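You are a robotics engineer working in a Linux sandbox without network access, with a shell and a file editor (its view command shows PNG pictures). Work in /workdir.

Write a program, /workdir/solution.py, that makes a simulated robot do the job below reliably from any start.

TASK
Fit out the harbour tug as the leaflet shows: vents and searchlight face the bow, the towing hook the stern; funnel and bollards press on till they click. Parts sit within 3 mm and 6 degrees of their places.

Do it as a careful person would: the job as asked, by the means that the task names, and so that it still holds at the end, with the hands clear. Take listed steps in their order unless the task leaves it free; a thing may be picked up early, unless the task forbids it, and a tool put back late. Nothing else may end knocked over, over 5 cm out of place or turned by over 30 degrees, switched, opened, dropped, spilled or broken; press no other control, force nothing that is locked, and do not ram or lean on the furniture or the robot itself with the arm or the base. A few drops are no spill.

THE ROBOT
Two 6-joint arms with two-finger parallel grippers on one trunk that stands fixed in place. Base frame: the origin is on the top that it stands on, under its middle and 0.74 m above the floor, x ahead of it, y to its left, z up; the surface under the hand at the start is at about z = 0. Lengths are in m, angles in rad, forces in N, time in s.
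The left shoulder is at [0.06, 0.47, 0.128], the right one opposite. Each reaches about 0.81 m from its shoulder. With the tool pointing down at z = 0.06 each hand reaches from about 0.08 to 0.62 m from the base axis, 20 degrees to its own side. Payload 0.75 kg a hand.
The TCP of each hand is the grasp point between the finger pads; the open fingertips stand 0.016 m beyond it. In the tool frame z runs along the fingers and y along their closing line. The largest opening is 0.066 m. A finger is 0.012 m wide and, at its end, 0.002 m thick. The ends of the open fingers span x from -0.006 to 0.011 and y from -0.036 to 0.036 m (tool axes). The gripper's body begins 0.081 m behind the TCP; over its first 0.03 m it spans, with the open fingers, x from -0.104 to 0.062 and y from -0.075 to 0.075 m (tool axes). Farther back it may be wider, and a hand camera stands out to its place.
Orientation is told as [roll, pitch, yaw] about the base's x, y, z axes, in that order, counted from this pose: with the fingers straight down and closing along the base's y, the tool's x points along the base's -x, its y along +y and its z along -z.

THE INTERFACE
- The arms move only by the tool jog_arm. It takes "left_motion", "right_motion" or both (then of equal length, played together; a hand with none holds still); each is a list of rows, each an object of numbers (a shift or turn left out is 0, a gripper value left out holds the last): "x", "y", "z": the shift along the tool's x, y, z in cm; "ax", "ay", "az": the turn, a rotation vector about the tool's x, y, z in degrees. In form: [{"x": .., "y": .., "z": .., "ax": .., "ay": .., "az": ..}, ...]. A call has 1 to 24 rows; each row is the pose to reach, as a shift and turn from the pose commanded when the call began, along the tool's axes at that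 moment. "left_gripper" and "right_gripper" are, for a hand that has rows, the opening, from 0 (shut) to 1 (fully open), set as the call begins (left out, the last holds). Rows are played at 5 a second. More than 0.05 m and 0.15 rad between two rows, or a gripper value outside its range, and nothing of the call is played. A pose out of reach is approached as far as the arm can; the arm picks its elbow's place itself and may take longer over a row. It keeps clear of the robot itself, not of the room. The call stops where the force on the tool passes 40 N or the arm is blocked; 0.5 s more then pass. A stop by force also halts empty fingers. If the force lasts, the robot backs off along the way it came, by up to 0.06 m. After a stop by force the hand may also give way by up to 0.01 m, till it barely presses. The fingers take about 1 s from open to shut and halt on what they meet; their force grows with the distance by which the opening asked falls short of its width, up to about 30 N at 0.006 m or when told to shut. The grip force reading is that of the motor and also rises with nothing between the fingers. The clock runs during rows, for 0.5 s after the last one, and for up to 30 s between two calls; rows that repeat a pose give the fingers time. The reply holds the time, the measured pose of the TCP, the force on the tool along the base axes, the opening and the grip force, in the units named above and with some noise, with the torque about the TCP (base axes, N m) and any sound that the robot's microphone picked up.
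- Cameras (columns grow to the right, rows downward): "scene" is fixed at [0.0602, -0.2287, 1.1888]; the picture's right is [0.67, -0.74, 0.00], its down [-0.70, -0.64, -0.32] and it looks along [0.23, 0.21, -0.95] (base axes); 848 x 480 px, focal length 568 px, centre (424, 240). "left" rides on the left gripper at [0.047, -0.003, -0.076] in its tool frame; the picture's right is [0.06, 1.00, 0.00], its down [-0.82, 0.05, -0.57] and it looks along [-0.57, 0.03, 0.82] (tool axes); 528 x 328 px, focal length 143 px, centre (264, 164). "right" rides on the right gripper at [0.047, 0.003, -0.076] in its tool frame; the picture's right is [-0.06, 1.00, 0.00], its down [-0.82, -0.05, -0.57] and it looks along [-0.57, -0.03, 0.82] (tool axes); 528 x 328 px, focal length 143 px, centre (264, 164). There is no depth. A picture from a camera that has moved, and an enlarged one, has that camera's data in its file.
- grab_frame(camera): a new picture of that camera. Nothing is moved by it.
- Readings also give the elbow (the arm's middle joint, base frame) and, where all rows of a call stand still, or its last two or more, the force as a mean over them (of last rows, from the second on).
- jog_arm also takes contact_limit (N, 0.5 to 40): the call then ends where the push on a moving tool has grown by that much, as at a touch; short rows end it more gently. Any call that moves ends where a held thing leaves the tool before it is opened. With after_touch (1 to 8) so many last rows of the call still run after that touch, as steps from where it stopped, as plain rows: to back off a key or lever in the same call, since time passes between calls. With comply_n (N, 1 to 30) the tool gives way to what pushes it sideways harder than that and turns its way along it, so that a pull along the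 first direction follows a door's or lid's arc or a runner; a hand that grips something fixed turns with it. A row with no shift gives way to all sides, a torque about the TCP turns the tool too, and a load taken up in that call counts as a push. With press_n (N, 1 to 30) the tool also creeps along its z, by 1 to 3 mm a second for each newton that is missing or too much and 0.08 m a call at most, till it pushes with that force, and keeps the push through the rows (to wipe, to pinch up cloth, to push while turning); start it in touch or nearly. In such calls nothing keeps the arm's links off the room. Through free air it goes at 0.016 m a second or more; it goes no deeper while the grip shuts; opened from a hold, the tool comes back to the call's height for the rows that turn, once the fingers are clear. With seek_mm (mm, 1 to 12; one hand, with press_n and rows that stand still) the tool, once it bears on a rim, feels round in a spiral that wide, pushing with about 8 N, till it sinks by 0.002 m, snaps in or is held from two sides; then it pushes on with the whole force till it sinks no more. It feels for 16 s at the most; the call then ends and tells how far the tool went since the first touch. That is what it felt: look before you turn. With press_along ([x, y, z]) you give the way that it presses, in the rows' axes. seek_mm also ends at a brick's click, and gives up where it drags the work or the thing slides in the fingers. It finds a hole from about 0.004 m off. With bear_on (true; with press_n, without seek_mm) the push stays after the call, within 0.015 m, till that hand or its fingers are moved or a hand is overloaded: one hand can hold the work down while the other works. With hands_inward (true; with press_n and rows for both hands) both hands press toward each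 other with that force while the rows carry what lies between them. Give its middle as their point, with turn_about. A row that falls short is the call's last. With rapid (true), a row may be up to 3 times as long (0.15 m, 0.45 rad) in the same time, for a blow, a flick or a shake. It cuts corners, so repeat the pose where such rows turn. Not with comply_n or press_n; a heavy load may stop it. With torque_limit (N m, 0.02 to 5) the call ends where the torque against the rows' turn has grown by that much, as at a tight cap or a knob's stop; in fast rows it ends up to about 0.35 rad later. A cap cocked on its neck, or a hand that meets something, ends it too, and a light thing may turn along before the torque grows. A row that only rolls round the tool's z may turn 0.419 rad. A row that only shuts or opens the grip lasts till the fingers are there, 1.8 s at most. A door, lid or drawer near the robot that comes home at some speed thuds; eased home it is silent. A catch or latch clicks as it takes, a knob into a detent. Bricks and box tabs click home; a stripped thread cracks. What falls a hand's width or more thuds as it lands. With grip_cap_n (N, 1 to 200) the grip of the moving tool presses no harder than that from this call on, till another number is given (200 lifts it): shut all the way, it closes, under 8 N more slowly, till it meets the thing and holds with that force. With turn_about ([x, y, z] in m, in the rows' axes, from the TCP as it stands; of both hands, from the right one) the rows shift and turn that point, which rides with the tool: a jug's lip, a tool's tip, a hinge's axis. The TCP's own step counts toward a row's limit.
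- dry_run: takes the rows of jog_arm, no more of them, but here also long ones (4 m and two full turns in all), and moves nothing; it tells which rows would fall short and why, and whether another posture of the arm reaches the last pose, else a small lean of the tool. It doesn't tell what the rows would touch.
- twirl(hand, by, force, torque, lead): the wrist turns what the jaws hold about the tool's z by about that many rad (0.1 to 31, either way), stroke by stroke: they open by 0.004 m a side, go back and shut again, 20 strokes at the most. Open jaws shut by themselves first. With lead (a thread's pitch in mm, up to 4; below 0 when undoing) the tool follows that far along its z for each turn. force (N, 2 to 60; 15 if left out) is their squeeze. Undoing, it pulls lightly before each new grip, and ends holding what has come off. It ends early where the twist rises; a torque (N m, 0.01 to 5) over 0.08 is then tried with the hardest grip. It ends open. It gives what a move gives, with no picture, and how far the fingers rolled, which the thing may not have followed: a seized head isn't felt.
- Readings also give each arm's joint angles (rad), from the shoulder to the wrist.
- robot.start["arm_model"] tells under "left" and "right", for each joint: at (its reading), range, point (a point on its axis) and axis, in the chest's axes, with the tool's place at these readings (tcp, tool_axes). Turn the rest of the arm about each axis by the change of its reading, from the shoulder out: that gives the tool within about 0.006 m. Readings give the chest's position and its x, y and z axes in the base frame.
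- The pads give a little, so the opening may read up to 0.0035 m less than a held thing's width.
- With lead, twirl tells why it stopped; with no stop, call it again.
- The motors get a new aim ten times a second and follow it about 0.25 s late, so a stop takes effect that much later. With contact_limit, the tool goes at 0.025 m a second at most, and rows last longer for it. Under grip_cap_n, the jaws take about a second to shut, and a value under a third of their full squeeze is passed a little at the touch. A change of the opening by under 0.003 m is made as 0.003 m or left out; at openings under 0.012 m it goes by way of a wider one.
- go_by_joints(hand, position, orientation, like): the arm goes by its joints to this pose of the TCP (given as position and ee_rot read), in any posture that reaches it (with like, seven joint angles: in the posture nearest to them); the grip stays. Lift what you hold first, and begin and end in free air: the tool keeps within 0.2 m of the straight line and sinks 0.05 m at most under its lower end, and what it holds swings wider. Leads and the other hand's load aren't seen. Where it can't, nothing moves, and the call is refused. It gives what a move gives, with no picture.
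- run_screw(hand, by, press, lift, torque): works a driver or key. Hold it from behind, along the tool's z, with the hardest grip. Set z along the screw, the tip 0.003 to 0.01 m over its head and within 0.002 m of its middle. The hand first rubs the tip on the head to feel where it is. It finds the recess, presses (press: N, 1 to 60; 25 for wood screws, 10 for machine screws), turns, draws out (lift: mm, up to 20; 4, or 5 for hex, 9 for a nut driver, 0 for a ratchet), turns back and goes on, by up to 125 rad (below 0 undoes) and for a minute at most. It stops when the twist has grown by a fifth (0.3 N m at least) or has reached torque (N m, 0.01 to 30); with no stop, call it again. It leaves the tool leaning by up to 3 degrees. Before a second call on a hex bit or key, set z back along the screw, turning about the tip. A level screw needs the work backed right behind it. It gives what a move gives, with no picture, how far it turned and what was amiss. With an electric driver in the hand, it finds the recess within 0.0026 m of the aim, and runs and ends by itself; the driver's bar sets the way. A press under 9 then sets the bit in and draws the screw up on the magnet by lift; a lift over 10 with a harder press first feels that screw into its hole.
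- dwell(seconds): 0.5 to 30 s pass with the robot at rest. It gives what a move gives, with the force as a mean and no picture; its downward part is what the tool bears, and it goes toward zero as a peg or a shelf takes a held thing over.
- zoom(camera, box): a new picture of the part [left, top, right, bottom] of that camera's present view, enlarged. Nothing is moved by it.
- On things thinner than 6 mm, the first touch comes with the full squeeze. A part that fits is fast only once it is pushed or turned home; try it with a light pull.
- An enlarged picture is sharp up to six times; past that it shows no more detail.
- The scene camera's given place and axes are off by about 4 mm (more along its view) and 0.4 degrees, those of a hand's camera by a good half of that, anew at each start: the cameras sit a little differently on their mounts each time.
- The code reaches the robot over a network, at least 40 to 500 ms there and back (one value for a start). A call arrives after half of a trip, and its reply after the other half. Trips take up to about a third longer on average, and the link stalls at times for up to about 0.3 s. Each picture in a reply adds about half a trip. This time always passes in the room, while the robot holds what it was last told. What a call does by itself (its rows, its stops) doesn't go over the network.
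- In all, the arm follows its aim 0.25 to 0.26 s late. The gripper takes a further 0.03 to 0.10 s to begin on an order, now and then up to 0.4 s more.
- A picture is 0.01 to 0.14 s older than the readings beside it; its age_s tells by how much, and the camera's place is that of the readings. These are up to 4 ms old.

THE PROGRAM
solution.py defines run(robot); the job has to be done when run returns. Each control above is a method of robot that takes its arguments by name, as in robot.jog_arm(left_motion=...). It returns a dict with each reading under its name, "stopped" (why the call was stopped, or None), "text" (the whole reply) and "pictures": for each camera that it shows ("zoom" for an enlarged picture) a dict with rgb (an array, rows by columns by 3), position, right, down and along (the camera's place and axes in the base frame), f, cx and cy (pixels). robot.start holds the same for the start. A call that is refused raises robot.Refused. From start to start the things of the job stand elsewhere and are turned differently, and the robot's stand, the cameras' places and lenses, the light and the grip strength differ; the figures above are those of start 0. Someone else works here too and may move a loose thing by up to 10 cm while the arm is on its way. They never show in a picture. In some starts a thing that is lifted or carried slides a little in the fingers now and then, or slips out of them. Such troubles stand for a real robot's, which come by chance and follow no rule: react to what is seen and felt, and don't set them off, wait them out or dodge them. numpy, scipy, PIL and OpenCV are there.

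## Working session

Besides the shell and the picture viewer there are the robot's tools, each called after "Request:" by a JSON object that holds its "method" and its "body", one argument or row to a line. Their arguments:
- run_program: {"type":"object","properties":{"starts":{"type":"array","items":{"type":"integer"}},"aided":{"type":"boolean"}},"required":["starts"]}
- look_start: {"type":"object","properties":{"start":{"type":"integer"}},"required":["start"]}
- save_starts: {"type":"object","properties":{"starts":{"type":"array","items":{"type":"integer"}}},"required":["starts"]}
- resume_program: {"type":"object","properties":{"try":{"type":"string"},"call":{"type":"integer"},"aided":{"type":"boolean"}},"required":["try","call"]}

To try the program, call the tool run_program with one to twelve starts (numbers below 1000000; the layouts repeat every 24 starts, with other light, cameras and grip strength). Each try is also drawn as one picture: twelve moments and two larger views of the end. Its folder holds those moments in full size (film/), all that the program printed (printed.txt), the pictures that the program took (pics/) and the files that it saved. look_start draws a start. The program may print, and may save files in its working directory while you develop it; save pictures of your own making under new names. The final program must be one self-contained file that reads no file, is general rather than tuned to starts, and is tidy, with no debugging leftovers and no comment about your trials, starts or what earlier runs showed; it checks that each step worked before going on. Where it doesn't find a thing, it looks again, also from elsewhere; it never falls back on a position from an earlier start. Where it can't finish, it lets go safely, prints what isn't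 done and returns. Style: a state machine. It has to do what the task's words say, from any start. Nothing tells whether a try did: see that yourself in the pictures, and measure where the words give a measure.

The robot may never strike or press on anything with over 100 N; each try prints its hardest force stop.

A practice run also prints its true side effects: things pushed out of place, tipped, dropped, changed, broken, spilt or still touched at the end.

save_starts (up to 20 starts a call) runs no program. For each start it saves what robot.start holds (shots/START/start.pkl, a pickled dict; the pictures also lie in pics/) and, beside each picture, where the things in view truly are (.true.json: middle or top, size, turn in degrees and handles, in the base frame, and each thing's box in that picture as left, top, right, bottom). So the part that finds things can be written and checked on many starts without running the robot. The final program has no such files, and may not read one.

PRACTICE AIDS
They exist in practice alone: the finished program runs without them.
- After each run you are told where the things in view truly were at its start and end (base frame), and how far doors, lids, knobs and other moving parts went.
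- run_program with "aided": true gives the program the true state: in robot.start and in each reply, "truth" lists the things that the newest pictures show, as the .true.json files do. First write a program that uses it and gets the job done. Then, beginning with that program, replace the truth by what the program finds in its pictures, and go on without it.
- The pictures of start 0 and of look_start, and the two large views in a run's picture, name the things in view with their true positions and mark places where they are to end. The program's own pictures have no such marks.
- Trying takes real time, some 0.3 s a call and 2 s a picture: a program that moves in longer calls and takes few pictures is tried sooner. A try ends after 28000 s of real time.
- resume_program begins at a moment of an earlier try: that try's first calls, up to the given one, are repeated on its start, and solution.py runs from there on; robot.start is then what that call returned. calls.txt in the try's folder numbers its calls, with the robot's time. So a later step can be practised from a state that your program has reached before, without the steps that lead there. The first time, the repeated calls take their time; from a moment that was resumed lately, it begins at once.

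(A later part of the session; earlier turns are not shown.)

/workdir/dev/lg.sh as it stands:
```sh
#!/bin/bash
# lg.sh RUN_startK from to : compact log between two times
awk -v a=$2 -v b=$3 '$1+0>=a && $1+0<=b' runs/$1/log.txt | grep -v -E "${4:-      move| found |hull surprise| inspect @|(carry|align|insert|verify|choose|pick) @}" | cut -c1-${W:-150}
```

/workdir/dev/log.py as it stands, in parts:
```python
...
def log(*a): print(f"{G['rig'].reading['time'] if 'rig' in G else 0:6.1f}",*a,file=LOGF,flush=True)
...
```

```bash
cd /workdir; W=150 dev/lg.sh 024_start0 653 694 " found |(carry|align|insert|verify|choose|pick|inspect|plan_move) @" | head -60;  W=150 dev/lg.sh 024_start0 785 800 " found |(carry|align|insert|verify|choose|pick|inspect|plan_move) @"; grep -n "def funnel" -A14 src/d_things.py; grep -n "def engine_casing" -A14 src/d_things.py
```

```text
 653.1       move [ 0.8  0.3 -0.1 -0.3  0.  -0.2]  
 653.1    #224 hull surprise [ 0.2 -0.1 -0.  -0.1 -0.1 -0. ] rest [ 0.2 -0.1 -0.  -0.1 -0.1 -0. ]
 653.1    #225 confirm engine casing sup0.75 n370 tint0.81 sh0.85 s261 [-0.2  0.2  0.2  0.2  0.2 -0.1]
 653.1    #226 seated True cowl vent sup0.55 n189 tint0.79 sh1.00 s53 [-0.5  0.3 -0.7 -0.4 -0.  -0.1]
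 653.1 approach @533 funnel left w32 [54d o14 c2.8 sk0|37d o14 c1.3] seat [173. 247.  17.]
 657.4    #227 confirm funnel sup0.80 n264 tint0.89 sh1.00 s308 [-1.6 -0.9 -0.4  0.1 -0.  -0.1]
 658.9       move [ 1.5  0.6 -0.1 -0.2  0.2 -0. ]  
 659.9       move [-0.5 -0.6 -0.4  0.2 -0.1 -0. ]  
 660.7       move [ 0.3  0.9 -0.7  0.1  0.2 -0. ]  
 663.0    grasp True funnel w 30.3 of 32.0
 664.0       move [-2.   1.2 -0.3  0.   0.   0. ]  
 669.5    #228 grip sup0.84 n207 tint0.45 sh1.00 s131 [ 0.5 -0.  -0.1 -0.2  0.5  0. ] w 30.3
 669.5    #229 hull surprise [ 0.2 -0.1  0.5 -0.1 -0.1  0.1] rest [ 0.1 -0.1  0.4 -0.1 -0.1  0.1]
 669.5    #230 confirm engine casing sup0.80 n95 tint0.66 sh0.18 s74 [-3.4  0.1  0.1 -0.  -0.   0.1]
 671.2       move [ 1.   1.5 -0.6  0.1  0.1  0.1]  
 672.0       move [ 0.8  1.1 -1.1 -0.1  0.1  0.2]  
 672.8       move [-0.1  0.3  0.   0.1  0.2 -0.1]  
 674.1       move [-0.8 -1.7  5.3  0.2 -0.8 -0.5] push 2 [-1.9, -3.4, 15.4]
 674.1    bear 2.5 left 5.3 at [-0.3 -1.7  9.4  0.2 -0.8 -0.5]
 675.1       move [ 0.5 -0.4 -0.4  0.   0.3  0.1]  
 675.1    TRY funnel False 1 [ 0.  -2.  13.8  0.2 -0.5 -0.5] rise 14.0 lean 38
 675.1    #231 grip sup0.87 n203 tint0.52 sh1.00 s146 [ 0.   0.  -0.1 -0.2  0.   0.3] w 30.3
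 676.2       move [-1.  -0.2  0.4 -0.  -0.1  0.1]  
 677.0       move [ 0.4 -0.2  0.5 -0.4 -0.1  0.1]  
 678.2       move [ 0.  -1.   5.2  0.1 -0.8 -0.5] push 2 [-1.1, -2.3, 15.3]
 678.2    bear 2.5 left 5.2 at [ 0.6 -0.8  9.3  0.1 -0.8 -0.5]
 679.2       move [ 0.5 -0.7 -1.7  0.1  0.2 -0.1]  
 679.2    TRY funnel False 2 [ 1.  -1.4 12.5  0.2 -0.6 -0.7] rise 12.8 lean 38
 679.2    #232 grip sup0.87 n203 tint0.50 sh1.00 s143 [ 0.   0.  -0.1 -0.2 -0.   0.2] w 30.3
 680.7       move [-0.3 -0.8  1.8 -0.2  0.1  0.2]  
 681.5       move [-0.7  0.2 -1.6 -0.1  0.2  0. ]  
 682.4       move [-0.5  0.3 -0.7  0.1  0.2  0. ]  
 683.6       move [-0.3 -1.3  5.3  0.1 -0.8 -0.4] push 2 [0.0, -4.4, 16.1]
 683.6    bear 2.5 left 5.3 at [ 0.1 -0.8  9.5  0.1 -0.8 -0.4]
 684.6       move [-0.2 -0.5  0.3 -0.2  0.2 -0.2]  
 684.6    TRY funnel False 3 [-0.2 -1.6 14.5 -0.1 -0.7 -0.6] rise 14.7 lean 38
 684.6    #233 grip sup0.87 n204 tint0.50 sh1.00 s146 [ 0.   0.1 -0.1 -0.3 -0.1  0.3] w 30.3
 685.9       move [-0.6 -0.9 -1.3  0.3  0.1  0.4]  
 686.7       move [ 0.2  0.4 -0.4 -0.1  0.1  0.1]  
 687.9       move [ 0.4  0.5  5.4  0.1 -0.6 -0.1] push 2 [-2.9, 5.7, 14.9]
 687.9    bear 2.5 left 5.4 at [ 0.6  1.3  9.5  0.1 -0.6 -0.1]
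 688.9       move [-1.2  0.4 -0.2 -0.2  0.1 -0.1]  
 688.9    TRY funnel False 4 [-0.7  1.5 14.  -0.1 -0.5 -0.2] rise 14.1 lean 38
 688.9    #234 grip sup0.90 n201 tint0.49 sh1.00 s147 [-0.   0.1 -0.  -0.4 -0.1  0.2] w 30.3
 690.2       move [-0.5 -0.9  0.  -0.2  0.  -0. ]  
 691.0       move [ 0.2 -0.4 -0.4 -0.   0.2 -0.1]  
 692.2       move [-0.1 -0.3  5.3  0.2 -0.9 -0.3] push 2 [-2.3, -1.7, 17.5]
 692.2    bear 2.5 left 5.3 at [-0.2  0.3  9.5  0.2 -0.9 -0.3]
 693.5       move [-2.1  0.  -1.3  0.1  0.   0.1]  
 693.5    TRY funnel False 5 [-2.4  0.4 13.   0.3 -0.8 -0.2] rise 13.3 lean 38
 693.5    #235 grip sup0.89 n202 tint0.51 sh1.00 s150 [-0.   0.  -0.1 -0.2 -0.1  0.2] w 30.3
 786.3    #258 grip sup0.91 n440 tint0.66 sh1.00 s317 [ 0.4 -0.  -0.9 -0.7  0.1  0. ] w 30.4
 786.3    #259 hull surprise [ 0.  -0.   0.3 -0.1 -0.  -0.1] rest [ 0.1 -0.1  0.3 -0.  -0.  -0.1]
 786.3    #260 confirm engine casing sup0.87 n96 tint0.92 sh0.47 s101 [ 1.  -0.8  0.  -0.  -0.1 -0.1]
 788.5       move [-0.2  0.2 -1.8  0.   0.1 -0. ]  
 789.6       move [ 0.3 -0.2 -0.3  0.   0.1 -0. ]  
 790.6       move [ 0.   0.4 -1.2  0.1  0.1  0.1] push 2 [9.5, -11.8, 4.7]
 790.6    bear 2.5 left -1.2 at [-0.   0.5  2.8  0.1  0.1  0.1]
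 791.8       move [-0.1  0.6  0.7  0.1  0.   0. ] push 9 [7.0, -7.8, 21.6]
 791.8    bear 9.0 left 0.7 at [-0.2  1.2  0.7  0.1  0.1  0.1]
 791.8    #261 grip sup0.89 n400 tint0.64 sh1.00 s278 [-0.1  0.  -0.1  0.3 -0.   0. ] w 30.4
 791.8    TRY funnel True 1 [-0.   0.9  0.8 -0.2 -0.   0.1] rise 0.8 lean 1
 794.1       move [ 0.  -0.1 -0.5 -0.1  0.1 -0.1] push 12 [-0.7, 0.9, 19.2]
 794.1    bear 12 left -0.5 at [-0.1  0.7 -0.2 -0.3  0.1 -0. ]
 796.3    TEXT heard: snap
 796.3       move [ -0.6  -0.6 -11.2   0.6   0.7  -0.1] push 18 [5.8, -7.2, 25.3]
 796.3    bear 18 left -11.2 at [ -1.3   1.  -11.9   0.4   0.7  -0. ]
 797.3       move [-0.1 -0.2 -0.1  0.   0.   0. ] push -0 [-0.9, 2.1, -0.9]
 797.3    click True funnel insert
 798.2       move [ 0.1  0.   0.  -0.  -0.  -0. ] push -0 [-3.3, 4.1, -1.7]
165:def funnel(diameter=32, band=34, band_top=46, height=62, bore=14.6):
166-    bands = ((0, band, "yellow"), (band, band_top, "red"), (band_top, height, "black"))
167-    return Model([turned([(low, diameter), (high, diameter)], colour, sides=28) for low, high, colour in bands],
168-                 [drawn_lines(oval(0, bore), -UP, crease=0.5)])
169-
170-
171-def cowl_vent(foot=13, height=13, neck=9.6, axle=34.3, tip=-6.1, back=-4.1, narrow=9.7, middle=1.8, belly=15.6, front=8.1,
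172-              mouth=17.1, throat=14.9):
173-    cowl = [(tip, 0.5), (back, narrow), (middle, belly), (front, mouth)]
174-    return Model([block(foot, foot, 0, height, "white", 1), turned([(height, neck), (axle, neck)], "white", sides=14, crease=0),
175-                  turned(cowl, "white", place=along_x(axle), crease=0),
176-                  turned([(front - 0.5, throat), (front + 0.1, throat)], "maroon", place=along_x(axle))])
177-
178-
179-def bollard(diameter=15, flange=2, foot=3.5, shaft=11.9, neck=15.5, brim=20, height=22, cap=15, crown=9.6, bore=6.6):
97:def engine_casing(length=92, width=58, height=36, rounding=1.2, funnel=20, vent=-24, vent_side=18, port=25, pitch=23):
98-    return Model([block(length, width, 0, height, "ochre", rounding), pin(14, height, 10, funnel)]
99-                 + [stud(6, 6, height, 8, vent, side * vent_side) for side in (1, -1)],
100-                 portholes(width, np.arange(-1.5, 2) * pitch, port, 7.2))
101-
102-
103-def deckhouse(length=92, width=58, height=42, rounding=1.3, tenon=16, tenon_length=24, tenon_width=28, buoy=-28,
104-              outside=18.7, inside=9.7, port=29.7, pitch=30.6):
105-    return Model([block(length, width, 0, height, "white", rounding),
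106-                  stud(tenon_length, tenon_width, height, 8, tenon, colour="wood"),
107-                  turned([(height, outside), (height + 3, outside)], None, buoy)],
108-                 portholes(width, np.arange(-1, 2) * pitch, port, 7.8) + [drawn_lines(oval(height + 3, inside, x=buoy), UP)])
109-
110-
111-def wheelhouse(length=44, width=46, height=34, rounding=1.2, tenon_length=24, tenon_width=28, sill=14.3, lintel=27,
```

```bash
cd /workdir; cat src/i_find.py
```

```text
# ---------------------------------------------------------------- finding parts in pictures

WORK_AREA = np.array([[-0.065, -0.56], [0.68, 0.56]])
DECK_POINTS = np.array([[x, y, DECK + 1] for x in range(-180, 180, 6) for y in range(-48, 49, 6)
                        if (abs(y) < 30 if abs(x) > 100 else abs(y) > 33)]) * MM


def on_table(points):
    return ((points[..., :2] > WORK_AREA[0]) & (points[..., :2] < WORK_AREA[1])).all(-1)


def level_doubt(T, shift, height, tilt, turn):
    """The covariance of a pose from deviations (mm, degrees) along and about the base's axes."""
    carry = adjoint(frame(axes=T[:3, :3].T))
    return carry @ spread([shift, shift, height], [tilt, tilt, turn]) @ carry.T


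def swept(points, shifts):
    """The x, y and z of the points after each of the shifts."""
    return np.float32(points.T.copy())[:, None] + np.float32(shifts.T.copy())[:, :, None]


class Spot:
    """A place where a picture shows something unknown: a convex outline at the height of a low part."""

    def __init__(self, outline):
        self.outline, self.middle = outline, (outline.min(0) + outline.max(0)) / 2
        self.radius = np.linalg.norm(outline - self.middle, axis=1).max()


class Search:
    """Tells parts from the bare table in one picture; but names the known things that are to be looked for too."""

    level, ground, doubt = 0.0, (0, 0, -0.1), (2, 0.3, 0.3, 6)

    def __init__(self, site, shot, but=()):
        self.site, self.shot, self.but, self.likenesses = site, shot, list(but), {}
        self.refresh()
        tint = np.log((self.view.image + 10) / (self.grey() + 10))
        self.tint = np.stack([tint[..., 0] - tint[..., 1], tint[..., 2] - tint[..., 1], tint.mean(2)])
        self.bare = np.maximum(self.likeness(self.ground), 0.3)

    def grey(self):
        """The table's colour in this picture, or in the camera's last one that showed enough of it."""
        enough = self.free.mean() > 0.1
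        if enough or self.shot.camera not in self.site.greys:
            pixels = self.view.image[(self.free > 0) | (not enough)][::7]
            dull = np.ptp(pixels, axis=1) / (pixels.mean(1) + 1)
            self.site.greys[self.shot.camera] = np.median(pixels[dull <= np.percentile(dull, 55)], 0)
        return self.site.greys[self.shot.camera]

    def shows_ground(self, points):
        free = (np.abs(points[..., :2] - WORK_AREA.mean(0)) < np.ptp(WORK_AREA, axis=0) / 2 + 0.03).all(-1)
        free[free] = ~self.view.blockers.hides(points[free], self.view.pose[:3, 3], 2 * MM)
        return free

    def refresh(self):
        """Works out anew where the picture shows the ground, as far as the known things go."""
        self.view = self.site.view(self.shot, self.but)
        pixels = np.stack(np.meshgrid(*[np.arange(1.5, size, 4) for size in self.view.shape]), -1)
        free = self.shows_ground(self.view.on_level(pixels, self.level))
        self.free = cv2.resize(free.astype(np.uint8), tuple(self.view.shape), interpolation=cv2.INTER_NEAREST)

    def likeness(self, colour):
        if colour not in self.likenesses:
            (red, blue, light), depth = self.tint, float(np.hypot(*colour[:2]))
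            share = np.clip((red * colour[0] + blue * colour[1]) / (depth ** 2 + 1e-6), 0.55, 1.2)
            off = ((red - share * colour[0]) ** 2 + (blue - share * colour[1]) ** 2) / (0.06 + 0.1 * depth) ** 2
            light = np.maximum(light, colour[2]) if colour == COLOURS["black"] else light
            self.likenesses[colour] = np.exp(-0.5 * (off + (light - colour[2]) ** 2 / (0.4 + 0.4 * min(depth, 0.5)) ** 2))
        return self.likenesses[colour]

    def hints(self, names):
        """For each colour, how much more each pixel is like it than like the ground."""
        return np.array([self.likeness(COLOURS[name]) - self.bare for name in names])

    def scale(self, point):
        """Pixels to the metre at a point."""
        return self.view.f / max((point - self.view.pose[:3, 3]) @ self.view.pose[:3, 2], 0.03)

    def spots(self):
        """The places on the table where there are edges or colours that nothing known accounts for."""
        sharp = self.view.edge_field(1).max(0) > 50
        odd = (np.hypot(self.tint[0], self.tint[1]) > 0.25) | (self.tint[2] > 0.35)
        marks = (sharp | odd) * cv2.erode(self.free, np.ones((3, 3)))
        _, labels, stats, _ = cv2.connectedComponentsWithStats(cv2.morphologyEx(marks, cv2.MORPH_CLOSE, np.ones((5, 5))))
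        spots = []
        for label in np.nonzero(stats[1:, cv2.CC_STAT_AREA] > 12)[0] + 1:
            pixels = cv2.convexHull(np.argwhere(labels == label)[:, ::-1].astype(np.float32))[:, 0]
            spot = Spot(self.view.on_level(pixels, 0.012))
            if on_table(spot.middle) and min(cv2.minAreaRect(pixels)[1]) > 4 * MM * self.scale(spot.middle):
                spot.marks = stats[label, cv2.CC_STAT_AREA] / self.scale(spot.middle) ** 2
                spots.append(spot)
        return sorted(spots, key=lambda spot: -spot.marks)

    def spot_of(self, thing):
        corners = thing.corners()
        corners[:, 2] = np.minimum(corners[:, 2], 0.05)
        return Spot(self.view.on_level(self.view.project(corners), 0.012))

    def judge(self, kind, fit):
        """Adds to a fit how well the colours agree, how much of the part shows, and what it explains in all."""
        eye = apply(inverse(fit.pose), self.view.pose[:3, 3])
        points, colours = kind.model.surface(eye)
        points = apply(fit.pose, points)
        seen = self.view.sees(points)
        length = fit.count * 3.0 / self.scale(fit.pose[:3, 3]) / MM
        fit.kind, fit.shown, fit.traced, fit.tinted, fit.score = kind, seen.mean(), (fit.support - 0.3) * length, 0.0, 0.0
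        if seen.any():
            names, which = np.unique(colours[seen], return_inverse=True)
            local = apply(inverse(self.view.pose), points[seen]).T
            fit.tinted = self.view.look_up(np.array([self.likeness(COLOURS[name]) for name in names]), which, local).mean()
            hint = self.view.look_up(self.hints(names), which, local).mean()
            fit.score = (fit.support - 0.35 + 0.6 * hint) * length
        return fit

    def confirm(self, kind, T, cov):
        """Fits a part near a pose."""
        return self.judge(kind, locate(kind.model, self.view, T, cov + self.shot.doubt(T), 3.0, 1500))

    def guesses(self, kind, rest, spot):
        """The likeliest poses of a part that lies in a certain way at a spot."""
        view, model, scale = self.view, kind.model, self.scale(spot.middle)
        radius = np.linalg.norm(apply(rest, model.points)[:, :2], axis=1).max()
        step = max(radius / 9, 1.3 / scale, spot.radius / 25, 1.3 * MM)
        span = np.arange(0, spot.radius + 0.6 * radius, step)
        shifts = np.stack(np.meshgrid(*[np.r_[-span[:0:-1], span]] * 2, [0.0]), -1).reshape(-1, 3)
        centre = view.on_level(view.project(spot.middle), self.level + min(apply(rest, model.centre)[2], 0.025))
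        centre[2] = self.level
        period = 2 * np.pi / (kind.turns if abs(rest[2, 2]) > 0.99 else 1)
        names = sorted(set(model.colours) - {""})
        layers = self.hints(names) * self.free
        into_view = inverse(view.pose)
        shifts = shifts @ view.pose[:3, :3]

        def colour_scores(layers, T, shifts, most):
            points, colours = model.surface(apply(inverse(T), view.pose[:3, 3]))
            some = slice(None, None, len(points) // most + 1)
            return view.look_up(layers, np.searchsorted(names, colours[some]), swept(apply(into_view @ T, points[some]), shifts)).mean(1)

        inside = cv2.fillConvexPoly(np.zeros_like(self.free), cv2.convexHull(np.int32(view.project(spot.outline))), 1)
        likely = (layers + self.bare) * (inside & self.free)
        rough = np.max([colour_scores(likely, frame(centre, rot_z(yaw)) @ rest, shifts, 25)
                        for yaw in np.arange(0, period, np.pi / 4)], 0)
        if rough.max() < 0.15:
            return []
        shifts = shifts[np.argsort(-rough)[:250]]
        first = shifts[:30].mean(0)
        centre, shifts = centre + view.pose[:3, :3] @ first, shifts - first
        blur = 2 * int(0.8 * step * scale + 0.5) + 1
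        field = (view.edge_field(blur) - 35) * (self.free > 0)
        found = []
        for yaw in np.arange(0, period - 1e-6, period / np.ceil(period / min(1.8 * step / radius, 0.27))):
            T = frame(centre, rot_z(yaw)) @ rest
            trace = view.outline(model, T, max(3.0, radius * scale / 9), blocked=False)
            edges = view.look_up(field, trace.directions(), swept(apply(trace.local, trace.points), shifts))
            scores = edges @ trace.shares() / 100 + 0.6 * colour_scores(layers, T, shifts, 50)
            found.append((scores.max(), yaw, shifted(T, view.pose[:3, :3] @ shifts[scores.argmax()])))
        peaks = [entry for before, entry, after in zip(found[-1:] + found, found, found[1:] + found[:1])
                 if entry[0] >= max(before[0], after[0], 0.05)]
        return [(score, T) for score, _, T in peaks]

    def recognise(self, kinds, spot, any_way=False):
        """The fits of parts at a spot, the best first."""
        fits = []
        for kind in kinds:
            found = [entry for rest in (kind.rests if any_way else kind.usual) for entry in self.guesses(kind, rest, spot)]
            found.sort(key=lambda entry: -entry[0])
            fits += [self.confirm(kind, T, level_doubt(T, *self.doubt)) for score, T in found[:4] if score > 0.6 * found[0][0]]
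        return sorted(fits, key=lambda fit: -fit.score)


class DeckSearch(Search):
    """Looks for parts that have come to lie on the hull, at about a level and maybe tilted."""

    ground, doubt = (0.185, -0.36, 0.0), (2, 5, 8, 8)

    def __init__(self, site, shot, level):
        self.level = level
        super().__init__(site, shot)

    def grey(self):
        points = apply(self.site.hull(), DECK_POINTS)
        column, row = np.int32(self.view.project(points[self.view.sees(points, 0.0)]) + 0.5).T
        if len(row) < 15:
            return self.site.greys[self.shot.camera]
        return (np.median(self.view.image[row, column], 0) + 10) / [1.37, 1.137, 0.793] - 10

    def shows_ground(self, points):
        floors = [HULL] + [slot.thing for slot in self.site.fitted() if slot.step < 4]
        free = (np.abs(apply(inverse(self.site.hull()), points) - HULL.centre) < HULL.size / 2 + 0.015)[..., :2].all(-1)
        free[free] = ~Cover(self.site.blockers(self.shot, floors)).hides(points[free], self.view.pose[:3, 3], MM)
        return free

    def spots(self):
        """Squares that cover the deck, as far as the picture shows it."""
        square = np.array([[-1, -1, 0], [1, -1, 0], [1, 1, 0], [-1, 1, 0]]) * 0.03
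        spots = [Spot(apply(self.site.hull(), square + [x, y, self.level + 0.012]))
                 for x in np.arange(-0.192, 0.22, 0.05) for y in (-0.045, 0.0, 0.045)]
        return [spot for spot in spots if self.view.frames(spot.middle[None], 20).all()]

    def settled(self, fit):
        """The fit's pose, moved along the line of sight till the part rests on something; None if it can't."""
        model = fit.kind.model
        shifts = np.outer(np.arange(-15, 15, 0.5) * MM, unit(apply(fit.pose, model.centre) - self.view.pose[:3, 3]))
        free = Room(self.site.solids()).for_load(frames(fit.pose[:3, 3] + shifts, fit.pose[:3, :3]), model) > -MM
        return shifted(fit.pose, shifts[free][-1]) if free.any() and not free[-1] else None


def alike(kind, A, B):
    """Whether two poses of a part are much the same, but for its equal turns."""
    turn = min(gap(A, B @ equal)[1] for equal in kind.equals)
    return turn < 0.5 and np.linalg.norm(apply(A, kind.model.centre) - apply(B, kind.model.centre)) < 0.4 * kind.model.size.max()


def plain(fit):
    return fit.support > 0.55 and fit.tinted > 0.25 and fit.shown > 0.6


def likely(fit):
    return fit.support > 0.5 and fit.tinted > (0.25 if fit.support < 0.75 else 0.12) and fit.score > 20


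def borne_out(fit):
    """Whether a fit bears out a part that was known to be there."""
    return likely(fit) or fit.support > 0.62 and fit.traced > 25


def take_stock(site, shot, any_way=False, keep=()):
    """Brings the list of loose parts, other than those to keep, in line with a picture."""
    search, doubted = Search(site, shot), []
    for thing in site.loose():
        if thing not in keep and search.view.frames(thing.corners()).all():
            search.view = site.view(shot, [thing])
            fit = search.confirm(thing.kind, thing.pose, thing.cov)
            if thing.sure and borne_out(fit):
                if shot.arm and plain(fit):
                    thing.pose, thing.seen = fit.pose, shot.number
            elif fit.shown > min(thing.shown, 0.6):
                site.things.remove(thing)
                doubted.append(thing)
    tried = []
    while True:
        search.refresh()
        spots = [search.spot_of(thing) for thing in doubted]
        spots = [spot for spot in search.spots() + spots if search.view.frames(spot.middle[None], 25).all()
                 and all(np.linalg.norm(spot.middle - middle) > 0.006 for middle in tried)]
        if not spots or len(tried) > 12:
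            return
        tried.append(spots[0].middle)
        fits = search.recognise(site.wanted(), spots[0], any_way or any(thing.fallen() for thing in doubted))
        fits = [fit for fit in fits if likely(fit) and not site.occupied(fit)]
        if fits and (plain(fits[0]) or fits[0].kind in site.missing()):
            best = fits[0]
            rival = max((fit.score for fit in fits if fit.kind is not best.kind or not alike(best.kind, fit.pose, best.pose)), default=0)
            thing = Thing(best.kind, best.pose, level_doubt(best.pose, 2, 0.5, 0.4, 3))
            former = [old for old in doubted if old.kind is best.kind and np.linalg.norm(old.middle() - thing.middle()) < 0.04]
            doubted = [old for old in doubted if old not in former]
            thing.shown, thing.seen, thing.eyes = best.shown, shot.number, sum((old.eyes for old in former), [])
            thing.sure = bool(shot.arm) and plain(best) and rival < 0.86 * best.score
            site.add(thing)


def take_stock_aboard(site, shot):
    """Lists the missing parts that a picture shows lying on the hull or on its hatches."""
    fits = []
    for level in (DECK * MM - 0.004, 0.103)[:1 + any(slot.step > 2 for slot in site.fitted())]:
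        search = DeckSearch(site, shot, level)
        fits += [(fit, search) for spot in search.spots() for fit in search.recognise(site.missing(), spot, True) if plain(fit)]
    for fit, search in sorted(fits, key=lambda found: -found[0].score):
        pose = search.settled(fit) if likely(fit) and fit.kind in site.missing() and not site.occupied(fit) else None
        if pose is not None:
            thing = Thing(fit.kind, pose, level_doubt(pose, 2, 1.5, 4, 4))
            thing.sure, thing.seen = True, shot.number
            site.add(thing)


def look_again(site, shot, thing):
    """Corrects the pose of a part, and of those beside it, by a close picture; tells whether it is still there."""
    search, kind = Search(site, shot, [thing]), thing.kind
    best = search.confirm(kind, thing.pose, thing.cov)
    if not thing.aboard():
        for fit in search.recognise([kind], search.spot_of(thing), thing.fallen()):
            if fit.score > (1.05 if alike(kind, fit.pose, thing.pose) else 1.2) * best.score and not site.occupied(fit, [thing]):
                best = fit
    if not borne_out(best):
        return False
    thing.pose = min(best.pose @ kind.equals, key=lambda pose: gap(pose, thing.pose)[1])
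    take_stock(site, shot, keep=[thing])
    return True


def scan(site, camera, any_way=False):
    """Looks over the table with one camera, and more closely at whatever is unknown or unsure."""
    rig = site.rig
    wide = Search(site, rig.shoot(camera))
    eye, framed = wide.view.pose[:3, 3], []
    clear = wide.view.sees(site.unseen, 0.012, 20) & (np.linalg.norm(site.unseen - eye, axis=1) < wide.view.f / 380)
    site.unseen = site.unseen[~clear]
    spots = [spot for spot in wide.spots() if site.missing() and wide.scale(spot.middle) > 300]
    if camera in rig.arms:
        spots += [wide.spot_of(thing) for thing in site.loose() if not thing.sure and unit(eye - thing.middle())[2] > 0.8
                  and site.view(wide.shot, [thing]).sees(apply(thing.pose, thing.model.points[::9])).mean() > 0.5]
    for spot in spots:
        if not any(view.frames(spot.outline, 25).all() for view in framed):
            shot = rig.shoot(camera, np.r_[spot.outline, spot.outline + 0.015 * UP], 0.025, 6.0)
            take_stock(site, shot, any_way)
            framed.append(shot.sight())


def table_points(site):
    """Points all over the bare table, a little above it."""
    grid = np.stack(np.meshgrid(*[np.arange(low + 0.02, high - 0.04, 0.02) for low, high in WORK_AREA.T], [0.01]), -1).reshape(-1, 3)
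    if site.leaflet is not None:
        local = apply(inverse(site.leaflet), grid)
        grid = grid[(local[:, 0] < 0) | (np.abs(local[:, 1]) > 0.21)]
    return grid[Cover(site.solids()).distance(grid, 0.02) > 0.008]


def deck_stations(site, point, reach):
    """Points round each of the stretches of the deck that lie within reach of a point, the nearest first."""
    corners = np.array([[x, y, z] for x in (-0.07, 0, 0.07) for y in (-0.06, 0, 0.06) for z in (0.085, 0.11)])
    stations = [apply(site.hull(), corners + [x, 0, 0]) for x in (-0.155, -0.05, 0.055, 0.16)]
    distances = [np.linalg.norm((points.mean(0) - point)[:2]) for points in stations]
    return [stations[k] for k in np.argsort(distances) if distances[k] < reach]


def look_at(site, points, distance, but=(), earlier=(), slant=0.0):
    """Takes a hand's camera to a good view of the points, at about a slant and unlike earlier ones; tells the arm."""
    middle, cover = (points.min(0) + points.max(0)) / 2, Cover(site.solids(but))
    ways = [rot_z(turn + lean) @ rot_y(lean) @ UP for lean in (0.1, 0.35, 0.6, 0.85) for turn in np.arange(6) * np.pi / 3]
    merits = [(~cover.hides(points, middle + distance * way)).mean() - 0.3 * (1 + 4 * slant) * (np.arccos(way[2]) - slant) ** 2
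              - 0.5 * sum(unit(eye - middle) @ way > 0.93 for eye in earlier) for way in ways]
    for k in np.argsort(merits)[::-1]:
        choices = [(effort(arm.joints(), posture) + 8 * np.linalg.norm(middle - arm.chain.base[:3, 3]), arm, posture)
                   for arm in site.rig.arms.values() if not arm.load
                   for posture in viewpoints(site, arm, middle + distance * ways[k], middle)[:1]]
        for _, arm, posture in sorted(choices, key=lambda choice: choice[0]):
            if route(site, arm, posture, FULL_OPENING) is not None:
                travel(site, arm, posture, FULL_OPENING)
                return arm
    return None
```

```bash
cd /workdir; cat src/c_view.py | sed -n 75,214p
```

```text
        along = np.sqrt(((gx * ny - gy * nx) ** 2).mean(2))
        a, b, c = across[:, :-2], across[:, 1:-1], across[:, 2:]
        offset = steps[1:-1] + np.clip(0.5 * (a - c) / np.minimum(a - 2 * b + c, -1e-6), -0.5, 0.5)
        contrast = np.maximum(b - 1.5 * along[:, 1:-1] - 0.3, 0) / level[:, 1:-1]
        strength = (b >= a) * (b > c) * contrast ** 2 / (contrast ** 2 + 0.02 ** 2)
        best = np.argsort(-strength, 1)[:, :5]
        return np.take_along_axis(offset, best, 1), np.take_along_axis(strength, best, 1)

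    def edge_field(self, blur):
        """For eight directions, how well (in per cent) an edge of that direction is met within about blur pixels."""
        if not self.fields:
            gx, gy = self.slope
            thirds = np.full(3, 1 / 3, np.float32)
            c, s = (gx * gx - gy * gy) @ thirds, (2 * gx * gy) @ thirds
            size = np.sqrt(np.hypot(c, s))
            contrast = np.maximum(size - 0.8 * cv2.blur(size, (11, 11)) - 0.3, 0) / self.level
            strength = 100 * contrast ** 2 / (contrast ** 2 + 0.02 ** 2) / np.maximum(size ** 2, 1e-6)
            turns = np.arange(8, dtype=np.float32) * np.float32(np.pi / 4)
            self.fields[0] = [np.uint8(np.maximum(2 * (c * np.cos(a) + s * np.sin(a)) - size ** 2, 0) * strength + 0.5)
                              for a in turns]
        if blur not in self.fields:
            disc = cv2.getStructuringElement(cv2.MORPH_ELLIPSE, (2 * (blur // 2) + 1,) * 2)
            self.fields[blur] = np.int8([cv2.GaussianBlur(cv2.dilate(layer, disc), (0, 0), 0.3 + blur / 3)
                                         for layer in self.fields[0]])
        return self.fields[blur]

    def look_up(self, layers, which, points):
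        """Values of picture layers at points (x, y, z) of the camera's frame; 0 outside the picture."""
        x, y, z = points
        scale = np.float32(self.f) / np.maximum(z, 1e-3)
        column, row = ((flat * scale + np.float32(middle + 0.5)).astype(np.int32) for flat, middle in zip((x, y), self.centre))
        width, height = map(int, self.shape)
        inside = (column >= 0) & (column < width) & (row >= 0) & (row < height)
        return layers.take(np.int32(which) * (width * height) + row * width + column, mode="clip") * inside

    def edge_scores(self, trace, moves, blur):
        """The support for a trace after each of the moves, which are given in the camera's frame."""
        points = np.float32(np.c_[apply(trace.local, trace.points), np.ones(len(trace.at))].T)
        moved = np.float32(moves[:, :3].swapaxes(0, 1)) @ points
        return self.look_up(self.edge_field(blur), trace.directions(), moved) @ trace.shares() / 100

    def jacobian(self, trace):
        """How the edge points move along their normals with a twist of the thing."""
        P = apply(trace.local, trace.points)
        pull = np.c_[trace.normal, -(trace.normal * P[:, :2]).sum(1) / P[:, 2]] * (self.f / P[:, 2:])
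        pull = pull @ trace.local[:3, :3]
        return np.c_[pull, np.cross(trace.points, pull)]


class Trace:
    """Edge points of a model as one view shows them."""

    def __init__(self, points, at, normal, weight, tone, local, index, share):
        self.points, self.at, self.normal, self.weight, self.tone = points, at, normal, weight, tone
        self.local, self.index, self.share = local, index, share

    def shares(self):
        return np.float32(self.weight / self.weight.sum())

    def directions(self):
        return np.rint(np.arctan2(self.normal[:, 1], self.normal[:, 0]) / (np.pi / 8)).astype(int) % 8


class Fit:
    """A fitted pose with its covariance and the share of the outline that the picture bears out."""

    def __init__(self, pose, cov, support=0.0, count=0, info=None):
        self.pose, self.cov, self.support, self.count, self.info = pose, cov, support, count, info
        self.score = support


def camera_pose(picture):
    axes = np.array([picture["right"], picture["down"], picture["along"]]).T
    u, _, v = np.linalg.svd(axes)
    return frame(picture["position"], u @ v)


def refine(model, views, start, cov, reaches=(8, 4, 3), step=4.0, prior=None):
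    """Draws a model's edges onto those of the pictures; cov is the doubt about the prior pose."""
    T, prior = start, start if prior is None else prior
    stiffness = np.linalg.inv(cov)
    fit = Fit(T, cov)
    for reach in reaches:
        traces = [(view, view.outline(model, T, step)) for view in views]
        traces = [(view, trace) for view, trace in traces if len(trace.at) > 3]
        if not traces:
            return Fit(T, cov)
        found = [view.crossings(trace, max(reach, 3)) for view, trace in traces]
        offset, strength = (np.concatenate(part) for part in zip(*found))
        J = np.concatenate([view.jacobian(trace) for view, trace in traces])
        weight = np.concatenate([trace.weight for _, trace in traces])
        away, twist = to_twist(inverse(prior) @ T), np.zeros(6)
        for width in np.geomspace(reach / 2, max(reach / 5, 0.7), 6):
            likely = strength * np.exp(-0.5 * ((offset - (J @ twist)[:, None]) / width) ** 2)
            total = likely.sum(1)
            aim = (likely * offset).sum(1) / np.maximum(total, 1e-9)
            trust = weight * total / (total + 0.2) * min(1, step / 12) / width ** 2
            info = (J.T * trust) @ J
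            twist = np.linalg.solve(info + stiffness, (J.T * trust) @ aim - stiffness @ away)
        T = T @ from_twist(twist)
        near = (strength * np.exp(-0.5 * ((offset - (J @ twist)[:, None]) / 1.2) ** 2)).max(1)
        fit = Fit(T, np.linalg.inv(info + stiffness), weight @ near / weight.sum(), len(weight), info)
    return fit


def guesses(model, view, T, cov, budget=6000, keep=3):
    """The poses, within the doubt about T, at which the model's edges meet most of the picture's."""
    trace = view.outline(model, T, 4.0)
    if len(trace.at) > 160:
        trace = view.outline(model, T, len(trace.at) / 35)
    if len(trace.at) < 8:
        return [], 0.0
    root = np.linalg.cholesky(cov)
    pull = view.jacobian(trace) @ root
    power, ways = np.linalg.eigh(pull.T @ pull / len(pull))
    sways, ways = np.sqrt(np.maximum(power[:1:-1], 1e-9)), root @ ways[:, :1:-1]
    step = 2.0
    while np.prod(2 * (3 * sways // step) + 1) > 2 * budget:
        step *= 1.2
    grid = np.stack(np.meshgrid(*[np.arange(-(3 * s // step), 3 * s // step + 1) * step / s for s in sways]), -1)
    grid = grid.reshape(-1, len(sways))
    grid = grid[np.linalg.norm(grid, axis=1) < 3.3]
    twists = grid @ ways.T
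    moves = frames(twists[:, :3], Rotation.from_rotvec(twists[:, 3:]).as_matrix())
    scores = view.edge_scores(trace, trace.local @ moves @ inverse(trace.local), 2 * int(0.8 * step + 0.5) + 1)
    scores = scores - 0.006 * (grid ** 2).sum(1)
    found = []
    while len(found) < keep and scores.max() > (0.8 * found[0][0] if found else -1):
        k = scores.argmax()
        found.append((scores[k], T @ moves[k]))
        scores[np.linalg.norm((grid - grid[k]) * sways, axis=1) < 2.5 * step] = -2
    return [(score, pose) for score, pose in found], step


def locate(model, view, T, cov, step=4.0, budget=6000):
    """Fits a model near the pose T, searching as widely as the doubt about it asks."""
    found, coarse = guesses(model, view, T, cov, budget)
    reaches = [int(reach) for reach in np.geomspace(max(2.5 * coarse, 6), 3, 3 + (coarse > 3))]
    fits = [refine(model, [view], pose, cov, reaches, step, T) for _, pose in found]
    return max(fits, key=lambda fit: fit.support, default=Fit(T, cov))
```

```bash
cd /workdir; cat > dev/tr.py <<'EOF'
# tr.py RUN kindregex : for each seat attempt: last bearer confirm, grip, and the offsets tried
import re,sys,glob
for f in sorted(glob.glob(f'runs/{sys.argv[1]}*/log.txt'),key=lambda f:int(re.search(r'start(\d+)',f)[1])):
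    L=open(f).read().split('\n'); out=[]; cur=None
    for i,l in enumerate(L):
        if ' approach @' in l: cur=dict(a=l,conf=[],bears=[],n=0,hull=[]) 
        if cur is None: continue
        if 'confirm' in l and cur['n']==0 and 'grasped' in cur: cur['conf'].append(l.split('confirm ')[1])
        if 'hull surprise' in l and cur['n']==0 and 'grasped' in cur: cur['hull'].append(l.split('rest ')[1])
        if 'grasp True' in l: cur['grasped']=1
        if 'bear 2.5' in l: cur['last']=[float(x) for x in re.findall(r'-?\d+\.\d*',l.split(' at ')[1])]
        if ' TRY ' in l:
            cur['n']+=1; cur['bears'].append(cur['last'])
            if 'True' in l or cur['n']==18:
                if re.search(sys.argv[2],l) and cur['n']>=int(sys.argv[3]):
                    print(f.split('/')[1][-7:],l.split()[0],l.split('TRY ')[1].split(' [')[0],'lean',l.split()[-1],'|',cur['conf'][-1] if cur['conf'] else cur['hull'][-1:],'| last',cur['last'][:3])
EOF
python3 dev/tr.py 024 "roof|search|funnel|vent|wheelhouse True" 1 | cut -c1-190
```

```text
_start0 615.3 cowl vent True 1 lean 8 | engine casing sup0.63 n146 tint0.90 sh0.37 s118 [-0.6  0.3 -0.6 -0.1 -0.2 -0.3] | last [0.2, -0.3, -0.3]
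_start0 648.9 cowl vent True 1 lean 7 | engine casing sup0.76 n368 tint0.78 sh0.84 s263 [-0.5  0.8 -0.1 -0.  -0.2  0.1] | last [-0.5, 0.2, -0.4]
_start0 760.1 funnel False 18 lean 38 | engine casing sup0.80 n95 tint0.66 sh0.18 s74 [-3.4  0.1  0.1 -0.  -0.   0.1] | last [3.0, 1.0, 9.9]
_start0 791.8 funnel True 1 lean 1 | engine casing sup0.87 n96 tint0.92 sh0.47 s101 [ 1.  -0.8  0.  -0.  -0.1 -0.1] | last [-0.0, 0.5, 2.8]
_start0 824.9 wheelhouse True 1 lean 6 | deckhouse sup0.97 n181 tint0.88 sh0.45 s228 [-0.5  0.  -0.1 -0.   0.   0.2] | last [1.1, -0.6, 3.2]
_start0 886.6 wheelhouse roof True 8 lean 6 | wheelhouse sup0.00 n0 tint0.00 sh0.00 s0 [0. 0. 0. 0. 0. 0.] | last [-2.4, -0.6, -0.5]
_start0 952.4 searchlight True 7 lean 13 | wheelhouse roof sup0.76 n348 tint0.91 sh0.90 s140 [-0.1  0.9 -0.2 -0.3 -0.1 -0.1] | last [-0.5, 1.0, 5.0]
_start1 929.6 cowl vent True 1 lean 8 | engine casing sup0.67 n180 tint0.90 sh0.38 s154 [-0.6  0.3 -0.4 -0.1  0.  -0.3] | last [0.3, 0.4, -0.4]
_start1 966.3 cowl vent True 1 lean 22 | engine casing sup0.78 n221 tint0.89 sh0.68 s247 [-0.4  0.7 -0.4 -0.1  0.  -0.2] | last [-0.5, 0.8, -1.2]
_start1 1141.8 funnel False 18 lean 38 | engine casing sup0.84 n100 tint0.74 sh0.17 s110 [-3.2  0.4 -0.2 -0.  -0.1  0.1] | last [-2.7, 1.6, 9.9]
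_start1 1183.6 funnel True 1 lean 0 | engine casing sup0.81 n128 tint0.86 sh0.54 s166 [ 0.8 -0.6 -0.5  0.   0.1  0.2] | last [-0.5, 0.1, 0.9]
_start1 1227.5 wheelhouse True 2 lean 12 | deckhouse sup0.97 n176 tint0.89 sh0.42 s226 [-0.4 -0.4  0.3  0.1  0.1  0. ] | last [-0.3, 0.1, 3.3]
_start1 1358.3 wheelhouse roof True 1 lean 7 | wheelhouse sup0.00 n0 tint0.00 sh0.00 s0 [0. 0. 0. 0. 0. 0.] | last [-0.6, -0.4, -0.2]
_start1 1406.3 searchlight True 1 lean 15 | wheelhouse roof sup0.80 n138 tint0.88 sh0.41 s48 [ 0.1 -1.4 -0.5 -0.  -0.  -0.3] | last [-0.9, -1.2, 1.3]
_start2 1166.9 cowl vent True 1 lean 0 | engine casing sup0.70 n308 tint0.88 sh0.92 s328 [ 0.6 -0.3  0.1 -0.2 -0.2 -0.6] | last [-0.8, 1.1, -1.0]
_start2 1187.6 cowl vent True 1 lean 7 | engine casing sup0.63 n356 tint0.70 sh0.38 s177 [-1.3  1.2 -0.8 -0.1  0.2  0. ] | last [0.2, -0.4, -0.8]
_start2 1211.9 funnel True 1 lean 60 | engine casing sup0.70 n142 tint0.92 sh0.33 s116 [-0.5 -1.3 -0.1 -0.1  0.3  0.1] | last [0.2, 0.7, 1.0]
_start2 1244.9 wheelhouse True 1 lean 15 | deckhouse sup0.98 n85 tint0.84 sh0.08 s78 [-1.2 -0.5 -0.1 -0.  -0.  -0.1] | last [0.0, -0.7, 1.4]
_start2 1273.2 wheelhouse roof True 1 lean 7 | wheelhouse sup0.00 n0 tint0.00 sh0.00 s0 [0. 0. 0. 0. 0. 0.] | last [-0.2, 0.5, -0.8]
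_start2 1295.1 searchlight True 1 lean 15 | wheelhouse roof sup0.83 n144 tint0.94 sh0.47 s58 [-1.3 -0.3 -0.3 -0.  -0.  -0.3] | last [-0.2, 0.3, 3.6]
_start5 832.5 cowl vent True 2 lean 0 | engine casing sup0.67 n323 tint0.88 sh0.93 s320 [ 0.4  0.3  0.3 -0.1 -0.2 -0.2] | last [0.2, 0.5, -0.5]
_start5 864.0 cowl vent True 1 lean 0 | engine casing sup0.68 n343 tint0.86 sh0.87 s232 [ 1.  -0.6  0.6 -0.3 -0.1 -0.2] | last [-1.0, 0.9, -0.7]
_start5 892.2 funnel True 1 lean 75 | engine casing sup0.71 n162 tint0.79 sh0.34 s123 [ 0.6 -0.1  0.8 -0.1  0.  -0.4] | last [-0.2, -0.3, 0.8]
_start5 928.3 wheelhouse True 1 lean 0 | deckhouse sup0.96 n111 tint0.64 sh0.24 s78 [-0.9 -0.2  0.8  0.2  0.   0. ] | last [-0.2, -0.6, -0.3]
_start5 1013.2 wheelhouse roof True 9 lean 9 | wheelhouse sup0.85 n52 tint0.00 sh0.00 s0 [-3.7 -0.3  0.  -0.   0.  -0. ] | last [-1.0, 0.4, -0.1]
_start5 1061.6 searchlight True 1 lean 13 | wheelhouse roof sup0.70 n317 tint0.87 sh0.85 s90 [-0.3  0.5  0.1 -0.1  0.2  0.4] | last [-0.2, 0.2, 5.0]
_start6 768.3 cowl vent True 1 lean 0 | engine casing sup0.80 n462 tint0.87 sh0.97 s385 [-0.2 -0.2 -0.1 -0.1 -0.   0.1] | last [0.2, 0.5, -0.5]
_start6 795.5 cowl vent True 1 lean 8 | engine casing sup0.88 n88 tint0.88 sh0.31 s97 [-0.1 -0.3 -0.1 -0.  -0.  -0.1] | last [-0.6, 0.1, -0.5]
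_start6 828.1 funnel True 1 lean 59 | engine casing sup0.71 n141 tint0.87 sh0.29 s111 [-0.1 -0.1 -0.2 -0.   0.2  0. ] | last [-0.8, 0.2, 0.9]
_start6 870.7 wheelhouse True 1 lean 3 | deckhouse sup0.97 n176 tint0.87 sh0.45 s225 [-0.3  0.2  0.6  0.1  0.1  0.1] | last [-0.8, -0.9, 0.6]
_start6 1006.5 wheelhouse roof False 18 lean 4 | wheelhouse sup0.56 n122 tint0.00 sh0.00 s0 [-4.7  2.8  0.1  0.1 -0.   0.5] | last [2.7, 1.2, 4.5]
_start6 1038.7 wheelhouse roof True 1 lean 1 | wheelhouse sup0.49 n212 tint0.76 sh0.02 s68 [-0.6 -0.5 -0.5 -0.6  0.  -0.7] | last [-0.3, -0.4, 0.6]
_start6 1098.1 searchlight True 2 lean 0 | wheelhouse roof sup0.66 n299 tint0.90 sh0.69 s93 [ 0.9 -1.7  0.   0.3  0.3  0.1] | last [0.2, 0.6, -0.7]
_start7 624.0 cowl vent True 1 lean 0 | engine casing sup0.66 n299 tint0.88 sh0.91 s298 [-0.5  1.  -0.1 -0.  -0.2 -0.3] | last [-0.6, 0.8, -0.8]
_start7 654.1 cowl vent True 1 lean 7 | engine casing sup0.68 n356 tint0.85 sh0.86 s241 [-1.4  1.6 -0.3 -0.2  0.1 -0. ] | last [-0.4, -0.6, -0.4]
_start7 684.3 funnel True 1 lean 53 | engine casing sup0.52 n321 tint0.86 sh0.62 s128 [-0.6 -0.1  0.7 -0.1 -0.2 -0. ] | last [0.0, 1.1, 0.2]
_start7 711.9 wheelhouse True 1 lean 8 | deckhouse sup0.94 n175 tint0.79 sh0.19 s142 [-0.5 -0.4  0.3  0.2  0.   0.1] | last [-0.2, 0.4, -0.2]
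_start7 743.1 wheelhouse roof True 1 lean 7 | wheelhouse sup0.00 n0 tint0.00 sh0.00 s0 [0. 0. 0. 0. 0. 0.] | last [-0.5, -0.7, 2.3]
_start7 792.6 searchlight True 6 lean 8 | wheelhouse roof sup0.71 n367 tint0.94 sh0.89 s131 [-0.6 -2.3  0.1 -0.1  0.2  0.1] | last [0.4, 0.6, -1.0]
_start8 981.3 cowl vent True 1 lean 0 | engine casing sup0.83 n501 tint0.90 sh0.99 s433 [-0.7 -0.2 -0.5 -0.   0.1 -0.4] | last [-0.3, 0.8, -0.3]
_start8 1007.0 cowl vent True 1 lean 7 | engine casing sup0.83 n200 tint0.88 sh0.79 s260 [-1.3  1.8 -0.8  0.1  0.  -0.2] | last [-0.3, -0.7, 1.8]
_start8 1148.5 funnel False 18 lean 37 | engine casing sup0.77 n100 tint0.66 sh0.21 s85 [-3.3 -0.  -0.1 -0.  -0.1 -0.1] | last [-0.0, -3.9, 10.5]
_start8 1180.5 funnel True 1 lean 1 | engine casing sup0.76 n139 tint0.91 sh0.27 s137 [ 0.4 -1.1  0.4  0.1 -0.1  0.2] | last [-0.3, 0.2, 0.8]
_start8 1223.0 wheelhouse True 2 lean 4 | deckhouse sup0.96 n145 tint0.48 sh0.30 s82 [-0.4 -1.7  0.1  0.   0.1 -0. ] | last [0.0, 0.5, 2.3]
_start8 1255.0 wheelhouse roof True 1 lean 0 | wheelhouse sup0.46 n209 tint0.83 sh0.05 s69 [ 0.   0.9 -0.3 -0.4 -0.1  0.4] | last [-0.0, 0.5, 0.5]
_start8 1291.2 searchlight True 1 lean 6 | wheelhouse roof sup0.80 n179 tint0.92 sh0.56 s65 [ 0.4 -0.   0.8 -0.   0.   0.2] | last [-0.4, -0.5, 1.7]
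start10 980.3 cowl vent True 1 lean 0 | engine casing sup0.64 n247 tint0.89 sh0.40 s204 [-0.2  1.  -0.4 -0.2 -0.2  0.4] | last [-0.4, -0.7, -0.4]
start10 1011.5 cowl vent True 1 lean 8 | engine casing sup0.82 n222 tint0.90 sh0.86 s250 [-0.5  1.1  0.2  0.1  0.   0. ] | last [-0.4, 0.2, -0.8]
start10 1122.1 funnel True 9 lean 37 | engine casing sup0.77 n91 tint0.65 sh0.19 s77 [-3.   0.1 -0.3 -0.1 -0.1  0.1] | last [1.7, -1.4, 1.7]
start10 1164.2 wheelhouse True 2 lean 1 | deckhouse sup0.94 n185 tint0.61 sh0.37 s140 [-0.6 -1.1 -0.2  0.2 -0.2 -0.1] | last [0.3, 0.4, -0.1]
start10 1223.1 wheelhouse roof True 3 lean 7 | wheelhouse sup0.72 n55 tint0.00 sh0.00 s0 [-3.3 -0.8  0.2  0.   0.  -0. ] | last [-0.0, -0.8, 0.3]
start10 1253.8 searchlight True 1 lean 17 | wheelhouse roof sup0.83 n167 tint0.83 sh0.49 s62 [-0.  -1.2 -0.2  0.   0.1 -0.1] | last [-0.8, 0.5, -0.6]
```

```bash
cd /workdir; F=" found |      move|(carry|align|insert|verify|choose|pick|inspect|plan_move) @|TRY.*False"; W=130 dev/lg.sh 024_start0 905 956 "$F"; echo;  W=130 dev/lg.sh 024_start7 755 795 "$F"
```

```text
 908.5    #301 confirm searchlight sup0.78 n177 tint0.64 sh1.00 s99 [-0.2  1.2 -0.7 -0.2 -0.1  1.5]
 913.8    grasp True searchlight w 13.7 of 15.0
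 918.1    #302 grip sup0.69 n257 tint0.47 sh0.97 s62 [ 0.   0.1  0.1  0.1 -2.6  0.2] w 13.7
 918.1    #303 hull surprise [ 0.4 -0.  -0.1  0.  -0.1 -0. ] rest [ 0.3 -0.  -0.1  0.  -0.1 -0. ]
 918.1    #304 confirm wheelhouse roof sup0.76 n348 tint0.91 sh0.90 s140 [-0.1  0.9 -0.2 -0.3 -0.1 -0.1]
 922.9    bear 2.5 left 4.3 at [-0.6  0.3  6.7  0.7 -0.4 -0. ]
 923.8    #305 grip sup0.68 n264 tint0.49 sh0.97 s63 [-0.   0.  -0.   0.   0.9  0.2] w 13.7
 926.1    bear 2.5 left 3.2 at [ 0.2  1.1  5.6  0.8 -0.3  0.2]
 927.0    #306 grip sup0.69 n262 tint0.49 sh0.97 s64 [-0.  -0.  -0.  -0.4  0.1  0.2] w 13.5
 930.9    bear 2.5 left 4.2 at [ 1.4 -0.6  6.6  0.5 -0.3  0.1]
 931.8    #307 grip sup0.69 n261 tint0.50 sh0.97 s64 [-0.  -0.  -0.1 -0.1 -0.1  0.1] w 13.5
 935.6    bear 2.5 left 4.2 at [-0.8 -1.1  6.6  0.4 -0.3 -0.1]
 936.5    #308 grip sup0.69 n260 tint0.49 sh0.97 s63 [-0.  -0.  -0.  -0.  -0.1  0. ] w 13.5
 938.7    bear 2.5 left 3.1 at [ 0.1  0.7  5.5  0.2 -0.3  0.2]
 939.5    #309 grip sup0.67 n259 tint0.47 sh0.97 s59 [-0.   0.  -0.  -0.3 -0.3  0.1] w 13.5
 942.7    bear 2.5 left 4.0 at [ 0.4 -1.8  6.4  0.3 -0.3  0.1]
 943.5    #310 grip sup0.66 n262 tint0.48 sh0.97 s58 [ 0.1 -0.  -0.1 -0.2  0.9 -0. ] w 13.5
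 945.9    #311 grip sup0.71 n253 tint0.47 sh0.97 s64 [ 0.   0.  -0.1  0.  -2.3 -0.2] w 13.5
 945.9    #312 hull surprise [-0.   0.2  0.1  0.1 -0.  -0. ] rest [-0.   0.2  0.1  0.1  0.  -0. ]
 945.9    #313 confirm wheelhouse roof sup0.76 n355 tint0.94 sh0.88 s143 [-0.6  1.2  0.3 -0.3 -0.1 -0.1]
 950.9    bear 2.5 left 2.6 at [-0.5  1.   5.   0.6 -0.5 -0.1]
 952.4    bear 7.0 left -1.6 at [-0.5  1.2 -1.6  0.8 -0.6 -0.1]
 952.4    #314 grip sup0.73 n241 tint0.50 sh0.94 s65 [ 0.1 -0.  -0.1 -0.1  2.7 -0. ] w 13.5
 952.4    TRY searchlight True 7 [-0.5  0.2 -1.4 -1.9 -0.5 -0.2] rise -1.1 lean 13

 758.1    #226 confirm searchlight sup0.71 n176 tint0.88 sh1.00 s108 [-0.2  1.4 -0.9  0.1 -0.2  0.1]
 764.2    grasp True searchlight w 13.5 of 15.0
 768.7    #227 grip sup0.73 n243 tint0.52 sh0.99 s66 [ 0.9  0.  -1.2 -0.4  0.9  0.2] w 13.5
 768.7    #228 hull surprise [-0.3 -0.3 -0.2 -0.1  0.1 -0. ] rest [-0.3 -0.2 -0.2 -0.   0.1 -0. ]
 768.7    #229 confirm wheelhouse roof sup0.71 n367 tint0.94 sh0.89 s131 [-0.6 -2.3  0.1 -0.1  0.2  0.1]
 771.4    bear 2.5 left 4.1 at [ 0.4  0.   6.4  0.4 -0.3 -0.1]
 772.2    #230 grip sup0.70 n246 tint0.55 sh0.99 s65 [ 0.2 -0.  -0.4  0.   0.   0.1] w 13.5
 775.8    bear 2.5 left 4.3 at [ 0.1 -0.   6.7  0.4 -0.2  0.2]
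 776.6    #231 grip sup0.70 n245 tint0.52 sh0.99 s63 [-0.   0.  -0.1  0.  -0.   0. ] w 13.5
 779.6    bear 2.5 left 4.2 at [-0.7  0.7  6.5  0.6 -0.3  0. ]
 780.4    #232 grip sup0.71 n242 tint0.58 sh0.99 s68 [ 0.  -0.  -0.1 -0.   0.   0.1] w 13.5
 784.0    bear 2.5 left 4.4 at [-1.4 -1.5  6.8  0.5 -0.3  0.2]
 784.8    #233 grip sup0.71 n244 tint0.47 sh0.99 s61 [-0.   0.  -0.1  0.1 -0.  -0.1] w 13.5
 788.6    bear 2.5 left 4.2 at [ 0.9 -1.2  6.6  0.3 -0.2 -0.1]
 789.4    #234 grip sup0.68 n242 tint0.53 sh0.99 s60 [ 0.  -0.  -0.1 -0.  -0.2  0.1] w 13.5
 791.3    bear 2.5 left -3.4 at [ 0.4  0.6 -1.  -0.3  0.1 -0.2]
 792.6    bear 7.0 left -1.1 at [ 0.3  0.9 -1.1 -0.2 -0.   0. ]
 792.6    #235 grip sup0.69 n215 tint0.66 sh0.96 s63 [-0.   0.  -0.1  0.4 -0.6 -0.3] w 13.5
 792.6    TRY searchlight True 6 [ 0.4  1.2 -1.   0.4 -0.4  0.2] rise -0.9 lean 8
```

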